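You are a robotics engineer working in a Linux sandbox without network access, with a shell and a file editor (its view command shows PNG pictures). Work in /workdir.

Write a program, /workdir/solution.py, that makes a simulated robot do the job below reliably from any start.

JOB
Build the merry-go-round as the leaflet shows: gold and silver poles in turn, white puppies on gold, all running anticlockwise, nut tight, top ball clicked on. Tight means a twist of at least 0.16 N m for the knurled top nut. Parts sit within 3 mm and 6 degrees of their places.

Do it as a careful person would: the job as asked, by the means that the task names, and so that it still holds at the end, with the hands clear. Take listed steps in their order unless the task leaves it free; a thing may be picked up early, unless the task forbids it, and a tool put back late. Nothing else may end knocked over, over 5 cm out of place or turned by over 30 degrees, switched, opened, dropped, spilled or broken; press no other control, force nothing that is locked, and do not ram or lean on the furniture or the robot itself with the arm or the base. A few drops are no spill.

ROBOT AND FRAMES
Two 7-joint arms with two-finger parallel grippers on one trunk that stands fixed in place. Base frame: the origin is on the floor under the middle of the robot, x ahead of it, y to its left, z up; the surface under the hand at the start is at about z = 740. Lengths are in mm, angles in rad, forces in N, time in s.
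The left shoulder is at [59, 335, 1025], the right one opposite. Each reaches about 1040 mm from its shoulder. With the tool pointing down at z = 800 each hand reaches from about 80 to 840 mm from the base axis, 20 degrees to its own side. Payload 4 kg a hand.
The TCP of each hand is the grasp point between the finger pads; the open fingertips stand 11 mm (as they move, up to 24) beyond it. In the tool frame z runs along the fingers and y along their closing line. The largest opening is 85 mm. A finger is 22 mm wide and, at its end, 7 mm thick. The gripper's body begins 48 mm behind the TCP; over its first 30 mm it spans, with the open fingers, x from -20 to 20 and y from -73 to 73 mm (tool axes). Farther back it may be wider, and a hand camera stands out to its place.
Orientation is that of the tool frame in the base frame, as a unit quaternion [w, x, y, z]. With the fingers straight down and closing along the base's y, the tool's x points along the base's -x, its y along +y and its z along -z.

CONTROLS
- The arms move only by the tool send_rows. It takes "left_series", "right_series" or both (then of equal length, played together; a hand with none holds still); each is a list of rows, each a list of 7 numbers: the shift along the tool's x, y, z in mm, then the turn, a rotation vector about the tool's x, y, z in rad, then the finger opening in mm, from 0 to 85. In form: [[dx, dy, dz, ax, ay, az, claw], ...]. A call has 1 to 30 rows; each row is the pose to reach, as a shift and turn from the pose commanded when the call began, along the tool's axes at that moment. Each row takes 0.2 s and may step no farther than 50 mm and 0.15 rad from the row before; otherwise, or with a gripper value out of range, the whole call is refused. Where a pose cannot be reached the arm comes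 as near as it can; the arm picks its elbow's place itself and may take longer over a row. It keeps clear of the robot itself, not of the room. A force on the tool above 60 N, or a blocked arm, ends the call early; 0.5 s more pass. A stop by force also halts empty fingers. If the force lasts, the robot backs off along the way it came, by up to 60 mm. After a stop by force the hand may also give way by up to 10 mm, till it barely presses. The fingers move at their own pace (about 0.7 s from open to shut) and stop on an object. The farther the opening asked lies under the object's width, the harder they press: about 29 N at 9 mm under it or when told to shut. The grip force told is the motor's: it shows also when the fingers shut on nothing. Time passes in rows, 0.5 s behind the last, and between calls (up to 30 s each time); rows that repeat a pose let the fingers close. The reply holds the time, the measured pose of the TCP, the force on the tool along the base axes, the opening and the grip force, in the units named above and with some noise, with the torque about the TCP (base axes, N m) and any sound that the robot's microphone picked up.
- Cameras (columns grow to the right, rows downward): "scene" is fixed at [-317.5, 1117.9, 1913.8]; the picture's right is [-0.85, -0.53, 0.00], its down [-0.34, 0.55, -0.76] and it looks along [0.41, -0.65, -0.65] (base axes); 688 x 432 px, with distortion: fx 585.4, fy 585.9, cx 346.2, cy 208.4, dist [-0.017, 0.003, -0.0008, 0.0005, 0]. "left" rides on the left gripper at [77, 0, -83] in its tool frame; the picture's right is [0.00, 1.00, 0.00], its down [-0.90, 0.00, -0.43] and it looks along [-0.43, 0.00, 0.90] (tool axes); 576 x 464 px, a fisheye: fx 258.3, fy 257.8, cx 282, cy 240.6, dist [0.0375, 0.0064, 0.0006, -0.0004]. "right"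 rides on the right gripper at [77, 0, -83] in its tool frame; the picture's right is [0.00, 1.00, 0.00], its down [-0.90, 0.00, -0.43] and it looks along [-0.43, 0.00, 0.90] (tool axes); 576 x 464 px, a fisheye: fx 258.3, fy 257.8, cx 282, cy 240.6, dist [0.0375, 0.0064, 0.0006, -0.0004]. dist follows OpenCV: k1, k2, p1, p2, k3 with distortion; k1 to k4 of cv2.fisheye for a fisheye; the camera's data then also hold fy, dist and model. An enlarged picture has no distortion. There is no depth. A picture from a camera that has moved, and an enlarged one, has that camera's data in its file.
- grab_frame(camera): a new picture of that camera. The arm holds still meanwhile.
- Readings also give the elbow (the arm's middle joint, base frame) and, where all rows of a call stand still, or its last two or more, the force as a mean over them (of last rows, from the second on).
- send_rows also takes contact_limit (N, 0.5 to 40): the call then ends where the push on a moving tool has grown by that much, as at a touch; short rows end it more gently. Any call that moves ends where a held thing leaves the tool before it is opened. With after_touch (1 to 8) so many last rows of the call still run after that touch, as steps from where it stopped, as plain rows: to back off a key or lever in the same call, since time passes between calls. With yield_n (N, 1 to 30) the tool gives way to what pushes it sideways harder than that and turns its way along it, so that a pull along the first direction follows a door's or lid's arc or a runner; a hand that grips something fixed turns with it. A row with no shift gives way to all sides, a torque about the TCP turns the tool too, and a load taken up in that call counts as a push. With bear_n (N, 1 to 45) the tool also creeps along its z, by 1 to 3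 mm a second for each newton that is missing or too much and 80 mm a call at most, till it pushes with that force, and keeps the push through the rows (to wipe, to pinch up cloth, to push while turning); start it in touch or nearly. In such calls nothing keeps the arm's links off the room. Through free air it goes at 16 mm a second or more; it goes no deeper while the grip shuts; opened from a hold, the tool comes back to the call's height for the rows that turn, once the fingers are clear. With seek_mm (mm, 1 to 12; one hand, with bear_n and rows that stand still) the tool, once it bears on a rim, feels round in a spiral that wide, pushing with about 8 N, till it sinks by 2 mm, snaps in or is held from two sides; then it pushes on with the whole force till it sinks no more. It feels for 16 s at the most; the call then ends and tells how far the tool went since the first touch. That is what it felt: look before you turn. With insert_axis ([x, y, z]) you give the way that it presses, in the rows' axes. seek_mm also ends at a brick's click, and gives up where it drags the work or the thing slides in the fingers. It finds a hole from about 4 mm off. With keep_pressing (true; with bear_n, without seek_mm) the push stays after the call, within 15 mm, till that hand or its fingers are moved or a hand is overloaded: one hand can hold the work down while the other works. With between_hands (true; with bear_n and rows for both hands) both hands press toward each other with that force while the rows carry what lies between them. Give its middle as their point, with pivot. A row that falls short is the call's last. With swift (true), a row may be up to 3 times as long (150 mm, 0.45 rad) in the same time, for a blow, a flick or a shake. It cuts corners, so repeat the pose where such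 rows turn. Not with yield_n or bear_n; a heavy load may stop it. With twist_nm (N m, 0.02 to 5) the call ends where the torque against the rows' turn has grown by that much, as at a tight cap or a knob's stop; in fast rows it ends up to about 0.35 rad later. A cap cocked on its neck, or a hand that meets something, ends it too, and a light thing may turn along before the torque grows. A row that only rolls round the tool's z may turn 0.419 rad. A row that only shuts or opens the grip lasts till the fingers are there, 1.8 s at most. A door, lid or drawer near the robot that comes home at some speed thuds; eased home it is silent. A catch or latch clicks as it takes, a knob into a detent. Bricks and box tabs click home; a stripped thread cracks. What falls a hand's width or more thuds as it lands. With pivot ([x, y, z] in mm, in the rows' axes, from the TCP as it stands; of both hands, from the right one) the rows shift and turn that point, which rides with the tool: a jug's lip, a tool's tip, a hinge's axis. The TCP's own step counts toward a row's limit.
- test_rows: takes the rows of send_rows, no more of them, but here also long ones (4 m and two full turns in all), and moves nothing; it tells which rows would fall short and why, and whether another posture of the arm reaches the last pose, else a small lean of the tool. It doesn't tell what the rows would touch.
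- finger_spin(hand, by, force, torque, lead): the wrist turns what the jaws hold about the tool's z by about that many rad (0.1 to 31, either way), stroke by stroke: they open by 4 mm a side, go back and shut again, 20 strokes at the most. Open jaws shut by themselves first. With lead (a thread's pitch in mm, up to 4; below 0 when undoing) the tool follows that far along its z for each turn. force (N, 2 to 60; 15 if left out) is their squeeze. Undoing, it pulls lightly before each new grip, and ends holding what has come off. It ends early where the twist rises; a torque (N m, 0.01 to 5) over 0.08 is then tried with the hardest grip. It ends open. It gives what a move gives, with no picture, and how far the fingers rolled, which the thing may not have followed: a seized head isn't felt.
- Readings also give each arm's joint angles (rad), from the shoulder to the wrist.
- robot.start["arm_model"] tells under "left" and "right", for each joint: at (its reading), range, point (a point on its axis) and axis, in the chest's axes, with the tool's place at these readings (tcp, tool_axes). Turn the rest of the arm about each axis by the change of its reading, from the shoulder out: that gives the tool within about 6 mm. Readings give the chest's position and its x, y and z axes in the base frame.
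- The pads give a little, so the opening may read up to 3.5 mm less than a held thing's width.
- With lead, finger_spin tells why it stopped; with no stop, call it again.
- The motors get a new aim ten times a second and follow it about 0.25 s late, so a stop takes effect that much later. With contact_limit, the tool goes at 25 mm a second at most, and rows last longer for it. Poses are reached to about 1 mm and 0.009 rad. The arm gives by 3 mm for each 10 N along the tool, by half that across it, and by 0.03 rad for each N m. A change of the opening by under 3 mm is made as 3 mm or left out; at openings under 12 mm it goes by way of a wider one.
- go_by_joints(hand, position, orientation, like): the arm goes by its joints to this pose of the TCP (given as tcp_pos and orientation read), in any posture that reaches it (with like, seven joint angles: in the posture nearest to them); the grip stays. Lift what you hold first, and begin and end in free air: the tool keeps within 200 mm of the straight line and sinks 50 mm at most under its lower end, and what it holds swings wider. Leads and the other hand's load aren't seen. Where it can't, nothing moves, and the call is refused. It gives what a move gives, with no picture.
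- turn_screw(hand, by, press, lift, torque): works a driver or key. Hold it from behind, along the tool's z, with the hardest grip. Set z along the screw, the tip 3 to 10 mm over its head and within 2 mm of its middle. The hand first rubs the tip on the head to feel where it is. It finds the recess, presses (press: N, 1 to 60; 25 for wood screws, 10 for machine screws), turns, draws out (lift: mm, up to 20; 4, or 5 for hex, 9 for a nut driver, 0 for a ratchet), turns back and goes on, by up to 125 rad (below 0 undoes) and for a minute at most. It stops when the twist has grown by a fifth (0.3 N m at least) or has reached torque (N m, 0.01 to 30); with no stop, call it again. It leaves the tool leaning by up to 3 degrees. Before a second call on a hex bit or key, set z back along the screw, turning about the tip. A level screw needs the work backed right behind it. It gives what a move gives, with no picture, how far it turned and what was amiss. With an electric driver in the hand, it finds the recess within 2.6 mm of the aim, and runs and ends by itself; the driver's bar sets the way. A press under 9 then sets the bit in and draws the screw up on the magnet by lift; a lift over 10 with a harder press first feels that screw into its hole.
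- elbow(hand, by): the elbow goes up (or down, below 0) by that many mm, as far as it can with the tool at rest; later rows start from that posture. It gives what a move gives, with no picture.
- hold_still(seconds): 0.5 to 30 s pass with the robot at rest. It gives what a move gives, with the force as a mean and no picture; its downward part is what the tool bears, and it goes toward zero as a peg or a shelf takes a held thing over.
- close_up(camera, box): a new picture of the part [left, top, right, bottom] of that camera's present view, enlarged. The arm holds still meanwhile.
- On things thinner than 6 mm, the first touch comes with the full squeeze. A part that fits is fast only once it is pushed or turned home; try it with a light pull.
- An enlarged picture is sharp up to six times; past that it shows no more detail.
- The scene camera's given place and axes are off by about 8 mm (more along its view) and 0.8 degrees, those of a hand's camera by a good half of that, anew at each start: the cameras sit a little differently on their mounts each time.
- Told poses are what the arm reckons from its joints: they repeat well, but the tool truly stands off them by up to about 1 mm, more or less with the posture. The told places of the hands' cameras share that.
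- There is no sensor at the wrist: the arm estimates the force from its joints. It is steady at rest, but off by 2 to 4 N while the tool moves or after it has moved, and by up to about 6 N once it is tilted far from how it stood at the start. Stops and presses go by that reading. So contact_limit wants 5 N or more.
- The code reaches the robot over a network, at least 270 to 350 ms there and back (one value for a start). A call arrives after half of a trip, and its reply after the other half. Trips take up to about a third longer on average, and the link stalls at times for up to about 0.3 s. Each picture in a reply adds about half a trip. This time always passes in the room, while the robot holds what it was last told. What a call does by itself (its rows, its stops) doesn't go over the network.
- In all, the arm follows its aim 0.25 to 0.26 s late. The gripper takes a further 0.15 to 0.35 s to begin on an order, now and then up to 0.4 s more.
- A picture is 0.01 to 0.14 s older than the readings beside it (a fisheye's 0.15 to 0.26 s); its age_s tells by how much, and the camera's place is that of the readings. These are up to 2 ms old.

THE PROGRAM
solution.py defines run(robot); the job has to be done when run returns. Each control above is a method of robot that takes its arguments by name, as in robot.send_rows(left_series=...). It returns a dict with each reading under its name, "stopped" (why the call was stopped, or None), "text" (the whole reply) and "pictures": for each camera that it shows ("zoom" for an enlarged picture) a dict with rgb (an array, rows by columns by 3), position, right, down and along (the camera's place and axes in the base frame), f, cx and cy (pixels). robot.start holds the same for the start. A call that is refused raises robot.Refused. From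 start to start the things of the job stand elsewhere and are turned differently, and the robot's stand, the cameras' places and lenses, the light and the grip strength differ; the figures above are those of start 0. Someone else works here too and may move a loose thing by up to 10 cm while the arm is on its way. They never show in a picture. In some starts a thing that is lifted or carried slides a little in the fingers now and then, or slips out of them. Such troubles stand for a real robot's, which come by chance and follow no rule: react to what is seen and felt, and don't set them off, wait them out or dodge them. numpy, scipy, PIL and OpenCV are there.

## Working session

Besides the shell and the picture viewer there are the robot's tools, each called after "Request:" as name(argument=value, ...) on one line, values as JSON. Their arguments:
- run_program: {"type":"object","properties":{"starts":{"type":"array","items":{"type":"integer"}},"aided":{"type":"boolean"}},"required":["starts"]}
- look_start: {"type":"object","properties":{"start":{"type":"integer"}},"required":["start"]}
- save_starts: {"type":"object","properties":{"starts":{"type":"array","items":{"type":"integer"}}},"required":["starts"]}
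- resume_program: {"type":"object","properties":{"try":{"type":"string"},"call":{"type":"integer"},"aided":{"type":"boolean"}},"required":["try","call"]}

Start 0 reads:
t: 0.0
left_tcp_pos: [407.8, 212.3, 1087.6]
left_orientation: [0.001, 0.0, 1.0, 0.001]
left_contact_force: [0.0, 0.0, 0.0]
left_wrist_torque: [0.0, 0.0, 0.0]
left_width: 85.2
left_grip_force: 0.0
left_joint angles: [-0.201, 0.18, -0.634, 1.564, 0.108, 1.433, 2.7]
left_elbow: [127.9, 351.1, 1439.8]
right_tcp_pos: [518.1, -165.1, 1019.2]
right_orientation: [0.001, -0.002, 1.0, 0.001]
right_contact_force: [0.0, 0.0, 0.0]
right_wrist_torque: [0.0, 0.0, 0.0]
right_width: 85.2
right_grip_force: 0.1
right_joint angles: [-0.086, 0.546, -0.73, 1.351, 0.36, 1.375, 2.506]
right_elbow: [272.9, -355.0, 1387.2]
chest position: [-0.1, -0.0, 1024.9]
chest axes: [[1.0, 0.0004, 0.0], [-0.0004, 1.0, 0.0], [0.0, 0.0, 1.0]]
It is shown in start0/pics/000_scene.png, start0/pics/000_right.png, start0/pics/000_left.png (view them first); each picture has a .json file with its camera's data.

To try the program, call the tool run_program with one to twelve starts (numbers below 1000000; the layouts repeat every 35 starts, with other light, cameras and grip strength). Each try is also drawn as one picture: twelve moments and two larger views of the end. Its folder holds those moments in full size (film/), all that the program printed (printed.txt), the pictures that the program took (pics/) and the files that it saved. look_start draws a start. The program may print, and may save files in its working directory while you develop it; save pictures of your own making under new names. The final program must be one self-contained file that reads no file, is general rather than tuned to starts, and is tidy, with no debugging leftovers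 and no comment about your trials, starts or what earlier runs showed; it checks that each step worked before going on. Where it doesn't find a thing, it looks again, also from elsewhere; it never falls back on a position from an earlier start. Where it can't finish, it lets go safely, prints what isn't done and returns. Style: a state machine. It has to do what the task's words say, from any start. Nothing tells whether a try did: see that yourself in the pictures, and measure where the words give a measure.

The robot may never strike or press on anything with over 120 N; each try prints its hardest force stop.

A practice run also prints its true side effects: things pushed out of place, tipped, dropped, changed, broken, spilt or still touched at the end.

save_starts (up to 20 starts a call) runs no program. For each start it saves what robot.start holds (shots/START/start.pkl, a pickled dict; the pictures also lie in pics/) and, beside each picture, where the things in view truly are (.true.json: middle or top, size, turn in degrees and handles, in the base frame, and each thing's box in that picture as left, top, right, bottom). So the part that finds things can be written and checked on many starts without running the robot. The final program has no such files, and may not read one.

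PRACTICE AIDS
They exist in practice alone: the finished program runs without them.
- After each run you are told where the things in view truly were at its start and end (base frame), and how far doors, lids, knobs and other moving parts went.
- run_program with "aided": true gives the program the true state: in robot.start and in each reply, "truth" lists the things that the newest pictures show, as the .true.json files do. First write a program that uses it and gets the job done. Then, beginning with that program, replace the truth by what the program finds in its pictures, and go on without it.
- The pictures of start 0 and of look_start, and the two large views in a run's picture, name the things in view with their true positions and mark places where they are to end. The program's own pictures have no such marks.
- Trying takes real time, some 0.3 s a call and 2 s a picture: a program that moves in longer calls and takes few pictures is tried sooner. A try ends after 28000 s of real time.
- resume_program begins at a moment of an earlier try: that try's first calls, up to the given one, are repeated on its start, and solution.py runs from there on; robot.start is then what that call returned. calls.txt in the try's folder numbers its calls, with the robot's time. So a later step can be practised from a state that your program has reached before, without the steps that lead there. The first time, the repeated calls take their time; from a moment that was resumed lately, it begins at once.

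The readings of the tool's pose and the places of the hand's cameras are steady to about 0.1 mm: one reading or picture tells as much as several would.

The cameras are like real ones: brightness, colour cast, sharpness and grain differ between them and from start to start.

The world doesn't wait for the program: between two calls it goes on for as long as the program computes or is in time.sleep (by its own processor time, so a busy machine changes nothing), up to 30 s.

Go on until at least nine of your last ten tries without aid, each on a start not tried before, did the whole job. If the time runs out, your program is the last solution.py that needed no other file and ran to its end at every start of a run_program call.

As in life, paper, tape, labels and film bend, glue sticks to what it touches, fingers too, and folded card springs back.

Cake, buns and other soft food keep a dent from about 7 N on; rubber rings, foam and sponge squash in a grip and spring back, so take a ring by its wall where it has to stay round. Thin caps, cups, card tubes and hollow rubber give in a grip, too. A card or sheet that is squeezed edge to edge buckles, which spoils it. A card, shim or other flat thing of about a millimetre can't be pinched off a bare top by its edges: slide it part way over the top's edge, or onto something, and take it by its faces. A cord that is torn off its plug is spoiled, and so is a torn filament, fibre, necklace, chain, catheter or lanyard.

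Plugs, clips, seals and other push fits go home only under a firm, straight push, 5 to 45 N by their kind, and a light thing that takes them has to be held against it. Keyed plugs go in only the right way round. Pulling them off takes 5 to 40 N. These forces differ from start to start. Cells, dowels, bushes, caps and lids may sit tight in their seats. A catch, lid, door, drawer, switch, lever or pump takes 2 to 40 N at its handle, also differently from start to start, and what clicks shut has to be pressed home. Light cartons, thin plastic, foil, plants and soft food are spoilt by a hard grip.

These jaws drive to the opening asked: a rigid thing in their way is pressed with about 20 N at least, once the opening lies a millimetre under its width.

```bash
cd /workdir; ls -laR . | head -50; cat start0/pics/*.json; nproc; free -g; python3 -c "import numpy, scipy, cv2, PIL; print(numpy.__version__, scipy.__version__, cv2.__version__, PIL.__version__)"; python3 --version
```

```text
.:
total 16
drwxr-xr-x  4 agent agent 4096 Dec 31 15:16 .
drwxr-xr-x 22 root  root  4096 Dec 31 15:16 ..
drwxr-xr-x  2 agent agent 4096 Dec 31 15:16 pics
drwxr-xr-x  3 agent agent 4096 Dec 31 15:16 start0

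./pics:
total 8
drwxr-xr-x 2 agent agent 4096 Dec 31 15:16 .
drwxr-xr-x 4 agent agent 4096 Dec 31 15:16 ..

./start0:
total 12
drwxr-xr-x 3 agent agent 4096 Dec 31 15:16 .
drwxr-xr-x 4 agent agent 4096 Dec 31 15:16 ..
drwxr-xr-x 2 agent agent 4096 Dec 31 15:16 pics

./start0/pics:
total 1136
drwxr-xr-x 2 agent agent   4096 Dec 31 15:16 .
drwxr-xr-x 3 agent agent   4096 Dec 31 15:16 ..
-rw-r--r-- 1 agent agent    269 Jan  1  1970 000_left.json
-rw-r--r-- 1 agent agent 374395 Jan  1  1970 000_left.png
-rw-r--r-- 1 agent agent    270 Jan  1  1970 000_right.json
-rw-r--r-- 1 agent agent 359033 Jan  1  1970 000_right.png
-rw-r--r-- 1 agent agent    275 Jan  1  1970 000_scene.json
-rw-r--r-- 1 agent agent 402761 Jan  1  1970 000_scene.png
{"position": [329.4, 212.5, 1170.9], "right": [-0.0008, 1.0, 0.0007], "down": [0.9023, 0.0005, 0.4311], "along": [0.4311, 0.0009, -0.9023], "f": 258.3, "cx": 282.0, "cy": 240.6, "fy": 257.8, "dist": [0.0375, 0.0064, 0.0006, -0.0004], "model": "fisheye", "age_s": 0.234}{"position": [441.6, -164.8, 1101.0], "right": [-0.0047, 1.0, 0.0014], "down": [0.9022, 0.0036, 0.4312], "along": [0.4312, 0.0033, -0.9022], "f": 258.3, "cx": 282.0, "cy": 240.6, "fy": 257.8, "dist": [0.0375, 0.0064, 0.0006, -0.0004], "model": "fisheye", "age_s": 0.185}{"position": [-317.5, 1117.9, 1913.8], "right": [-0.8472, -0.5313, 0.0], "down": [-0.3439, 0.5483, -0.7623], "along": [0.405, -0.6458, -0.6472], "f": 585.4, "cx": 346.2, "cy": 208.4, "fy": 585.9, "dist": [-0.017, 0.003, -0.0008, 0.0005, 0], "model": "radial", "age_s": 0.114}2
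               total        used        free      shared  buff/cache   available
Mem:               3           0           3           0           0           3
Swap:              0           0           0
2.3.5 1.16.1 4.12.0 12.3.0
Python 3.13.15
```

View /workdir/start0/pics/000_scene.png

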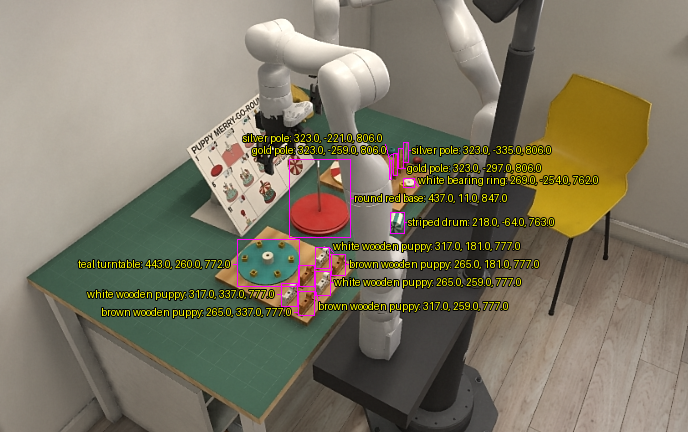

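View /workdir/start0/pics/000_right.png

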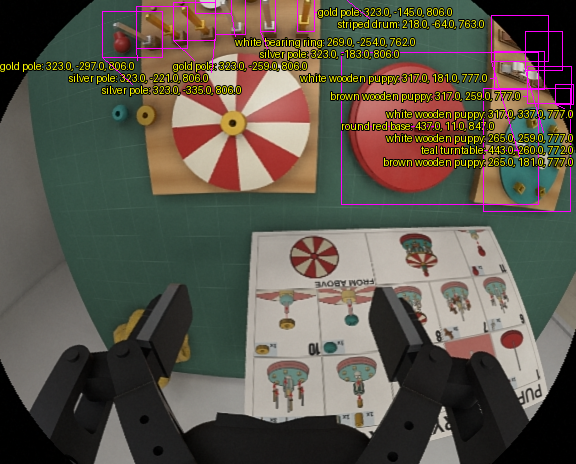

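View /workdir/start0/pics/000_left.png

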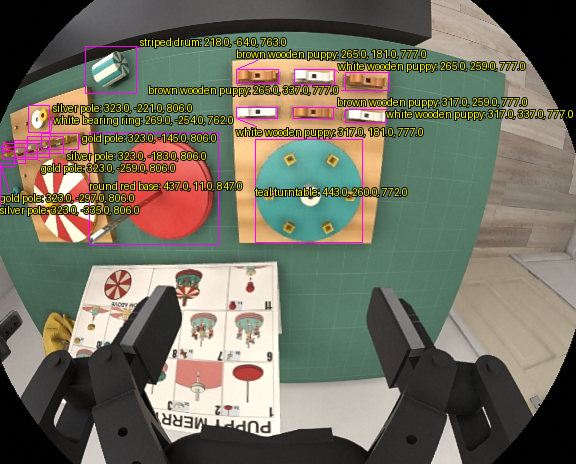

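Request:
save_starts(starts=[0,1,2,3,4,5,6,7,8,9,10,11,12,13,14,15,16,17,18,19])

```text
shots/0: start.pkl, pics/000_scene.true.json, pics/000_right.true.json, pics/000_left.true.json
shots/1: start.pkl, pics/000_scene.true.json, pics/000_right.true.json, pics/000_left.true.json
shots/2: start.pkl, pics/000_scene.true.json, pics/000_right.true.json, pics/000_left.true.json
shots/3: start.pkl, pics/000_scene.true.json, pics/000_right.true.json, pics/000_left.true.json
shots/4: start.pkl, pics/000_scene.true.json, pics/000_right.true.json, pics/000_left.true.json
shots/5: start.pkl, pics/000_scene.true.json, pics/000_right.true.json, pics/000_left.true.json
shots/6: start.pkl, pics/000_scene.true.json, pics/000_right.true.json, pics/000_left.true.json
shots/7: start.pkl, pics/000_scene.true.json, pics/000_right.true.json, pics/000_left.true.json
shots/8: start.pkl, pics/000_scene.true.json, pics/000_right.true.json, pics/000_left.true.json
shots/9: start.pkl, pics/000_scene.true.json, pics/000_right.true.json, pics/000_left.true.json
shots/10: start.pkl, pics/000_scene.true.json, pics/000_right.true.json, pics/000_left.true.json
shots/11: start.pkl, pics/000_scene.true.json, pics/000_right.true.json, pics/000_left.true.json
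shots/12: start.pkl, pics/000_scene.true.json, pics/000_right.true.json, pics/000_left.true.json
shots/13: start.pkl, pics/000_scene.true.json, pics/000_right.true.json, pics/000_left.true.json
shots/14: start.pkl, pics/000_scene.true.json, pics/000_right.true.json, pics/000_left.true.json
shots/15: start.pkl, pics/000_scene.true.json, pics/000_right.true.json, pics/000_left.true.json
shots/16: start.pkl, pics/000_scene.true.json, pics/000_right.true.json, pics/000_left.true.json
shots/17: start.pkl, pics/000_scene.true.json, pics/000_right.true.json, pics/000_left.true.json
shots/18: start.pkl, pics/000_scene.true.json, pics/000_right.true.json, pics/000_left.true.json
shots/19: start.pkl, pics/000_scene.true.json, pics/000_right.true.json, pics/000_left.true.json
```

```bash
cd /workdir; ls -la shots/0 shots/0/pics; for c in scene right left; do echo == $c; cat shots/0/pics/000_$c.true.json; echo; done; python3 -c "
import pickle
d=pickle.load(open('shots/0/start.pkl','rb'))
for k,v in d.items():
    if k=='pictures':
        for c,p in v.items(): print(c,{kk:(vv if kk!='rgb' else vv.shape) for kk,vv in p.items()})
    else: print(k,':',v)
"
```

```text
shots/0:
total 2456
drwxr-xr-x  3 agent agent    4096 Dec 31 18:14 .
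drwxr-xr-x 22 agent agent    4096 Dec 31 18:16 ..
drwxr-xr-x  2 agent agent    4096 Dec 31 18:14 pics
-rw-r--r--  1 agent agent 2500224 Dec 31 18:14 start.pkl

shots/0/pics:
total 1124
drwxr-xr-x 2 agent agent   4096 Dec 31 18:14 .
drwxr-xr-x 3 agent agent   4096 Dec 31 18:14 ..
-rw-r--r-- 1 agent agent    269 Jan  1  1970 000_left.json
-rw-r--r-- 1 agent agent 363765 Jan  1  1970 000_left.png
-rw-r--r-- 1 agent agent   2786 Jan  1  1970 000_left.true.json
-rw-r--r-- 1 agent agent    270 Jan  1  1970 000_right.json
-rw-r--r-- 1 agent agent 351055 Jan  1  1970 000_right.png
-rw-r--r-- 1 agent agent   2755 Jan  1  1970 000_right.true.json
-rw-r--r-- 1 agent agent    275 Jan  1  1970 000_scene.json
-rw-r--r-- 1 agent agent 398353 Jan  1  1970 000_scene.png
-rw-r--r-- 1 agent agent   2752 Jan  1  1970 000_scene.true.json
== scene
{"time_s": 0.0, "things": [{"name": "round red base", "centre": [437.0, 11.0, 847.0], "size": [184.0, 184.0, 214.0], "yaw": -108.0, "tilt": 0, "foot_top_z": [740.0, 954.0], "box": [289, 159, 350, 237]}, {"name": "white bearing ring", "centre": [269.0, -254.0, 762.0], "size": [36.0, 36.0, 9.0], "yaw": -90.0, "tilt": 0, "foot_top_z": [758.0, 767.0], "box": [403, 178, 414, 187]}, {"name": "teal turntable", "centre": [443.0, 260.0, 772.0], "size": [172.0, 172.0, 27.0], "yaw": -90.0, "tilt": 0, "foot_top_z": [758.0, 785.0], "box": [237, 239, 299, 286]}, {"name": "gold pole", "centre": [323.0, -145.0, 806.0], "size": [11.0, 11.0, 96.0], "yaw": -90.0, "tilt": 0, "foot_top_z": [758.0, 854.0]}, {"name": "white wooden puppy", "centre": [317.0, 337.0, 777.0], "size": [55.0, 12.0, 39.0], "yaw": -90.0, "tilt": 0, "foot_top_z": [758.0, 797.0], "box": [281, 283, 297, 306]}, {"name": "silver pole", "centre": [323.0, -183.0, 806.0], "size": [11.0, 11.0, 96.0], "yaw":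 -90.0, "tilt": 0, "foot_top_z": [758.0, 854.0]}, {"name": "brown wooden puppy", "centre": [317.0, 259.0, 777.0], "size": [55.0, 12.0, 39.0], "yaw": -90.0, "tilt": 0, "foot_top_z": [758.0, 797.0], "box": [298, 265, 314, 286]}, {"name": "gold pole", "centre": [323.0, -259.0, 806.0], "size": [11.0, 11.0, 96.0], "yaw": -90.0, "tilt": 0, "foot_top_z": [758.0, 854.0], "box": [393, 153, 397, 175]}, {"name": "white wooden puppy", "centre": [317.0, 181.0, 777.0], "size": [55.0, 12.0, 39.0], "yaw": -90.0, "tilt": 0, "foot_top_z": [758.0, 797.0], "box": [315, 247, 329, 268]}, {"name": "silver pole", "centre": [323.0, -221.0, 806.0], "size": [11.0, 11.0, 96.0], "yaw": -90.0, "tilt": 0, "foot_top_z": [758.0, 854.0], "box": [389, 160, 391, 179]}, {"name": "brown wooden puppy", "centre": [265.0, 337.0, 777.0], "size": [55.0, 12.0, 39.0], "yaw": -90.0, "tilt": 0, "foot_top_z": [758.0, 797.0], "box": [298, 291, 314, 315]}, {"name": "gold pole", "centre": [323.0, -297.0, 806.0], "size": [11.0, 11.0, 96.0], "yaw": -90.0, "tilt": 0, "foot_top_z": [758.0, 854.0], "box": [398, 148, 403, 168]}, {"name": "white wooden puppy", "centre": [265.0, 259.0, 777.0], "size": [55.0, 12.0, 39.0], "yaw": -90.0, "tilt": 0, "foot_top_z": [758.0, 797.0], "box": [315, 271, 330, 295]}, {"name": "silver pole", "centre": [323.0, -335.0, 806.0], "size": [11.0, 11.0, 96.0], "yaw": -90.0, "tilt": 0, "foot_top_z": [758.0, 854.0], "box": [403, 142, 408, 162]}, {"name": "brown wooden puppy", "centre": [265.0, 181.0, 777.0], "size": [55.0, 12.0, 39.0], "yaw": -90.0, "tilt": 0, "foot_top_z": [758.0, 797.0], "box": [331, 254, 345, 275]}, {"name": "striped drum", "centre": [218.0, -64.0, 763.0], "size": [46.0, 46.0, 44.0], "yaw": -164.0, "tilt": 90, "foot_top_z": [736.0, 790.0], "box": [390, 212, 404, 233]}]}
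== right
{"time_s": 0.0, "things": [{"name": "round red base", "centre": [437.0, 11.0, 847.0], "size": [184.0, 184.0, 214.0], "yaw": -108.0, "tilt": 0, "foot_top_z": [740.0, 954.0], "box": [341, 52, 538, 204]}, {"name": "white bearing ring", "centre": [269.0, -254.0, 762.0], "size": [36.0, 36.0, 9.0], "yaw": -90.0, "tilt": 0, "foot_top_z": [758.0, 767.0], "box": [195, -18, 231, 13]}, {"name": "teal turntable", "centre": [443.0, 260.0, 772.0], "size": [172.0, 172.0, 27.0], "yaw": -90.0, "tilt": 0, "foot_top_z": [758.0, 785.0], "box": [483, 88, 570, 211]}, {"name": "gold pole", "centre": [323.0, -145.0, 806.0], "size": [11.0, 11.0, 96.0], "yaw": -90.0, "tilt": 0, "foot_top_z": [758.0, 854.0], "box": [297, -2, 314, 31]}, {"name": "white wooden puppy", "centre": [317.0, 337.0, 777.0], "size": [55.0, 12.0, 39.0], "yaw": -90.0, "tilt": 0, "foot_top_z": [758.0, 797.0], "box": [555, 84, 573, 104]}, {"name": "silver pole", "centre": [323.0, -183.0, 806.0], "size": [11.0, 11.0, 96.0], "yaw": -90.0, "tilt": 0, "foot_top_z": [758.0, 854.0], "box": [260, -2, 275, 31]}, {"name": "brown wooden puppy", "centre": [317.0, 259.0, 777.0], "size": [55.0, 12.0, 39.0], "yaw": -90.0, "tilt": 0, "foot_top_z": [758.0, 797.0], "box": [527, 66, 571, 103]}, {"name": "gold pole", "centre": [323.0, -259.0, 806.0], "size": [11.0, 11.0, 96.0], "yaw": -90.0, "tilt": 0, "foot_top_z": [758.0, 854.0], "box": [173, 2, 215, 40]}, {"name": "white wooden puppy", "centre": [317.0, 181.0, 777.0], "size": [55.0, 12.0, 39.0], "yaw": -90.0, "tilt": 0, "foot_top_z": [758.0, 797.0], "box": [494, 51, 544, 89]}, {"name": "silver pole", "centre": [323.0, -221.0, 806.0], "size": [11.0, 11.0, 96.0], "yaw": -90.0, "tilt": 0, "foot_top_z": [758.0, 854.0], "box": [215, -1, 245, 34]}, {"name": "brown wooden puppy", "centre": [265.0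, 337.0, 777.0], "size": [55.0, 12.0, 39.0], "yaw": -90.0, "tilt": 0, "foot_top_z": [758.0, 797.0]}, {"name": "gold pole", "centre": [323.0, -297.0, 806.0], "size": [11.0, 11.0, 96.0], "yaw": -90.0, "tilt": 0, "foot_top_z": [758.0, 854.0], "box": [136, 6, 187, 48]}, {"name": "white wooden puppy", "centre": [265.0, 259.0, 777.0], "size": [55.0, 12.0, 39.0], "yaw": -90.0, "tilt": 0, "foot_top_z": [758.0, 797.0], "box": [525, 31, 562, 70]}, {"name": "silver pole", "centre": [323.0, -335.0, 806.0], "size": [11.0, 11.0, 96.0], "yaw": -90.0, "tilt": 0, "foot_top_z": [758.0, 854.0], "box": [102, 11, 162, 57]}, {"name": "brown wooden puppy", "centre": [265.0, 181.0, 777.0], "size": [55.0, 12.0, 39.0], "yaw": -90.0, "tilt": 0, "foot_top_z": [758.0, 797.0], "box": [491, 15, 548, 61]}, {"name": "striped drum", "centre": [218.0, -64.0, 763.0], "size": [46.0, 46.0, 44.0], "yaw": -164.0, "tilt": 90, "foot_top_z": [736.0, 790.0], "box": [338, -57, 401, -7]}]}
== left
{"time_s": 0.0, "things": [{"name": "round red base", "centre": [437.0, 11.0, 847.0], "size": [184.0, 184.0, 214.0], "yaw": -108.0, "tilt": 0, "foot_top_z": [740.0, 954.0], "box": [89, 132, 218, 244]}, {"name": "white bearing ring", "centre": [269.0, -254.0, 762.0], "size": [36.0, 36.0, 9.0], "yaw": -90.0, "tilt": 0, "foot_top_z": [758.0, 767.0], "box": [28, 105, 49, 132]}, {"name": "teal turntable", "centre": [443.0, 260.0, 772.0], "size": [172.0, 172.0, 27.0], "yaw": -90.0, "tilt": 0, "foot_top_z": [758.0, 785.0], "box": [255, 139, 362, 242]}, {"name": "gold pole", "centre": [323.0, -145.0, 806.0], "size": [11.0, 11.0, 96.0], "yaw": -90.0, "tilt": 0, "foot_top_z": [758.0, 854.0], "box": [41, 133, 78, 149]}, {"name": "white wooden puppy", "centre": [317.0, 337.0, 777.0], "size": [55.0, 12.0, 39.0], "yaw": -90.0, "tilt": 0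, "foot_top_z": [758.0, 797.0], "box": [345, 109, 386, 122]}, {"name": "silver pole", "centre": [323.0, -183.0, 806.0], "size": [11.0, 11.0, 96.0], "yaw": -90.0, "tilt": 0, "foot_top_z": [758.0, 854.0], "box": [27, 136, 63, 153]}, {"name": "brown wooden puppy", "centre": [317.0, 259.0, 777.0], "size": [55.0, 12.0, 39.0], "yaw": -90.0, "tilt": 0, "foot_top_z": [758.0, 797.0], "box": [293, 107, 333, 118]}, {"name": "gold pole", "centre": [323.0, -259.0, 806.0], "size": [11.0, 11.0, 96.0], "yaw": -90.0, "tilt": 0, "foot_top_z": [758.0, 854.0], "box": [3, 143, 37, 159]}, {"name": "white wooden puppy", "centre": [317.0, 181.0, 777.0], "size": [55.0, 12.0, 39.0], "yaw": -90.0, "tilt": 0, "foot_top_z": [758.0, 797.0], "box": [236, 107, 277, 118]}, {"name": "silver pole", "centre": [323.0, -221.0, 806.0], "size": [11.0, 11.0, 96.0], "yaw": -90.0, "tilt": 0, "foot_top_z": [758.0, 854.0], "box": [14, 140, 49, 157]}, {"name": "brown wooden puppy", "centre": [265.0, 337.0, 777.0], "size": [55.0, 12.0, 39.0], "yaw": -90.0, "tilt": 0, "foot_top_z": [758.0, 797.0], "box": [345, 72, 389, 90]}, {"name": "gold pole", "centre": [323.0, -297.0, 806.0], "size": [11.0, 11.0, 96.0], "yaw": -90.0, "tilt": 0, "foot_top_z": [758.0, 854.0], "box": [-7, 147, 25, 163]}, {"name": "white wooden puppy", "centre": [265.0, 259.0, 777.0], "size": [55.0, 12.0, 39.0], "yaw": -90.0, "tilt": 0, "foot_top_z": [758.0, 797.0], "box": [294, 69, 334, 84]}, {"name": "silver pole", "centre": [323.0, -335.0, 806.0], "size": [11.0, 11.0, 96.0], "yaw": -90.0, "tilt": 0, "foot_top_z": [758.0, 854.0], "box": [-17, 150, 14, 166]}, {"name": "brown wooden puppy", "centre": [265.0, 181.0, 777.0], "size": [55.0, 12.0, 39.0], "yaw": -90.0, "tilt": 0, "foot_top_z": [758.0, 797.0], "box": [236, 69, 278, 83]}, {"name": "striped drum",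 "centre": [218.0, -64.0, 763.0], "size": [46.0, 46.0, 44.0], "yaw": -164.0, "tilt": 90, "foot_top_z": [736.0, 790.0], "box": [85, 46, 136, 93]}]}
stopped : None
text : t: 0.0
left_tcp_pos: [407.8, 212.3, 1087.6]
left_orientation: [0.001, 0.0, 1.0, 0.001]
left_contact_force: [0.0, 0.0, 0.0]
left_wrist_torque: [0.0, 0.0, 0.0]
left_width: 85.2
left_grip_force: 0.0
left_joint angles: [-0.201, 0.18, -0.634, 1.564, 0.108, 1.433, 2.7]
left_elbow: [127.9, 351.1, 1439.8]
right_tcp_pos: [518.1, -165.1, 1019.2]
right_orientation: [0.001, -0.002, 1.0, 0.001]
right_contact_force: [0.0, 0.0, 0.0]
right_wrist_torque: [0.0, 0.0, 0.0]
right_width: 85.2
right_grip_force: 0.1
right_joint angles: [-0.086, 0.546, -0.73, 1.351, 0.36, 1.375, 2.506]
right_elbow: [272.9, -355.0, 1387.2]
chest position: [-0.1, -0.0, 1024.9]
chest axes: [[1.0, 0.0004, 0.0], [-0.0004, 1.0, 0.0], [0.0, 0.0, 1.0]]
t : 0.0
left_tcp_pos : [407.8, 212.3, 1087.6]
left_orientation : [0.001, 0.0, 1.0, 0.001]
left_contact_force : [0.0, 0.0, 0.0]
left_wrist_torque : [0.0, 0.0, 0.0]
left_width : 85.2
left_grip_force : 0.0
left_joint angles : [-0.201, 0.18, -0.634, 1.564, 0.108, 1.433, 2.7]
left_elbow : [127.9, 351.1, 1439.8]
right_tcp_pos : [518.1, -165.1, 1019.2]
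right_orientation : [0.001, -0.002, 1.0, 0.001]
right_contact_force : [0.0, 0.0, 0.0]
right_wrist_torque : [0.0, 0.0, 0.0]
right_width : 85.2
right_grip_force : 0.1
right_joint angles : [-0.086, 0.546, -0.73, 1.351, 0.36, 1.375, 2.506]
right_elbow : [272.9, -355.0, 1387.2]
chest position : [-0.1, -0.0, 1024.9]
chest axes : [[1.0, 0.0004, 0.0], [-0.0004, 1.0, 0.0], [0.0, 0.0, 1.0]]
scene {'position': array([-317.5, 1117.9, 1913.8]), 'right': array([-0.8472, -0.5313,  0.    ]), 'down': array([-0.3439,  0.5483, -0.7623]), 'along': array([ 0.405 , -0.6458, -0.6472]), 'f': 585.4, 'cx': 346.2, 'cy': 208.4, 'fy': 585.9, 'dist': array([-0.017 ,  0.003 , -0.0008,  0.0005,  0.    ]), 'model': 'radial', 'age_s': 0.114, 'rgb': (432, 688, 3)}
right {'position': array([ 441.6, -164.8, 1101. ]), 'right': array([-0.0047,  1.    ,  0.0014]), 'down': array([0.9022, 0.0036, 0.4312]), 'along': array([ 0.4312,  0.0033, -0.9022]), 'f': 258.3, 'cx': 282.0, 'cy': 240.6, 'fy': 257.8, 'dist': array([ 0.0375,  0.0064,  0.0006, -0.0004]), 'model': 'fisheye', 'age_s': 0.185, 'rgb': (464, 576, 3)}
left {'position': array([ 329.4,  212.5, 1170.9]), 'right': array([-8.e-04,  1.e+00,  7.e-04]), 'down': array([9.023e-01, 5.000e-04, 4.311e-01]), 'along': array([ 4.311e-01,  9.000e-04, -9.023e-01]), 'f': 258.3, 'cx': 282.0, 'cy': 240.6, 'fy': 257.8, 'dist': array([ 0.0375,  0.0064,  0.0006, -0.0004]), 'model': 'fisheye', 'age_s': 0.234, 'rgb': (464, 576, 3)}
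arm_model : {'left': {'at': [-0.20001, 0.1789, -0.63355, 1.56434, 0.10838, 1.43222, 2.7009], 'range': [[-3.05433, 3.05433], [-2.19911, 2.19911], [-3.05433, 3.05433], [0.03491, 2.53073], [-3.05433, 3.05433], [-2.04204, 2.04204], [-3.05433, 3.05433]], 'point': [[60.0, 330.0, -128.4], [58.9, 335.3, 0.0], [94.4, 349.0, 207.0], [128.5, 350.6, 414.7], [312.6, 256.8, 386.8], [407.4, 211.9, 372.3], [407.6, 211.9, 204.8]], 'axis': [[0.0, 0.0, -1.0], [-0.1987, 0.9801, 0.0], [0.1745, 0.0354, 0.984], [0.4108, 0.9056, -0.1054], [0.896, -0.4224, -0.1371], [0.4267, 0.9044, 0.0018], [0.0017, 0.0012, -1.0]], 'slides': [False, False, False, False, False, False, False], 'tcp': [407.9, 212.1, 62.8], 'tool_axes': [[-1.0, 0.0001, -0.0017], [0.0001, 1.0, 0.0012], [0.0017, 0.0012, -1.0]]}, 'right': {'at': [-0.08535, 0.54559, -0.7292, 1.35141, 0.35954, 1.37532, 2.50682], 'range': [[-3.05433, 3.05433], [-2.19911, 2.19911], [-3.05433, 3.05433], [0.03491, 2.53073], [-3.05433, 3.05433], [-2.04204, 2.04204], [-3.05433, 3.05433]], 'point': [[60.0, -330.0, -128.4], [59.5, -335.4, 0.0], [167.8, -351.0, 179.8], [273.3, -355.3, 361.9], [434.3, -228.2, 324.1], [517.7, -166.1, 303.8], [517.9, -165.6, 136.4]], 'axis': [[0.0, 0.0, 1.0], [0.0852, 0.9964, 0.0], [-0.517, 0.0442, -0.8548], [-0.5039, 0.7915, 0.3457], [-0.7878, -0.5853, 0.1917], [-0.5963, 0.8028, 0.0004], [-0.0018, -0.0018, 1.0]], 'slides': [False, False, False, False, False, False, False], 'tcp': [518.1, -165.4, -5.7], 'tool_axes': [[-1.0, -0.0041, -0.0018], [-0.0041, 1.0, 0.0018], [0.0018, 0.0018, -1.0]]}}
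```

Request:
save_starts(starts=[20,21,22,23,24,25,26,27,28,29,30,31,32,33,34])

```text
shots/20: start.pkl, pics/000_scene.true.json, pics/000_right.true.json, pics/000_left.true.json
shots/21: start.pkl, pics/000_scene.true.json, pics/000_right.true.json, pics/000_left.true.json
shots/22: start.pkl, pics/000_scene.true.json, pics/000_right.true.json, pics/000_left.true.json
shots/23: start.pkl, pics/000_scene.true.json, pics/000_right.true.json, pics/000_left.true.json
shots/24: start.pkl, pics/000_scene.true.json, pics/000_right.true.json, pics/000_left.true.json
shots/25: start.pkl, pics/000_scene.true.json, pics/000_right.true.json, pics/000_left.true.json
shots/26: start.pkl, pics/000_scene.true.json, pics/000_right.true.json, pics/000_left.true.json
shots/27: start.pkl, pics/000_scene.true.json, pics/000_right.true.json, pics/000_left.true.json
shots/28: start.pkl, pics/000_scene.true.json, pics/000_right.true.json, pics/000_left.true.json
shots/29: start.pkl, pics/000_scene.true.json, pics/000_right.true.json, pics/000_left.true.json
shots/30: start.pkl, pics/000_scene.true.json, pics/000_right.true.json, pics/000_left.true.json
shots/31: start.pkl, pics/000_scene.true.json, pics/000_right.true.json, pics/000_left.true.json
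shots/32: start.pkl, pics/000_scene.true.json, pics/000_right.true.json, pics/000_left.true.json
shots/33: start.pkl, pics/000_scene.true.json, pics/000_right.true.json, pics/000_left.true.json
shots/34: start.pkl, pics/000_scene.true.json, pics/000_right.true.json, pics/000_left.true.json
```

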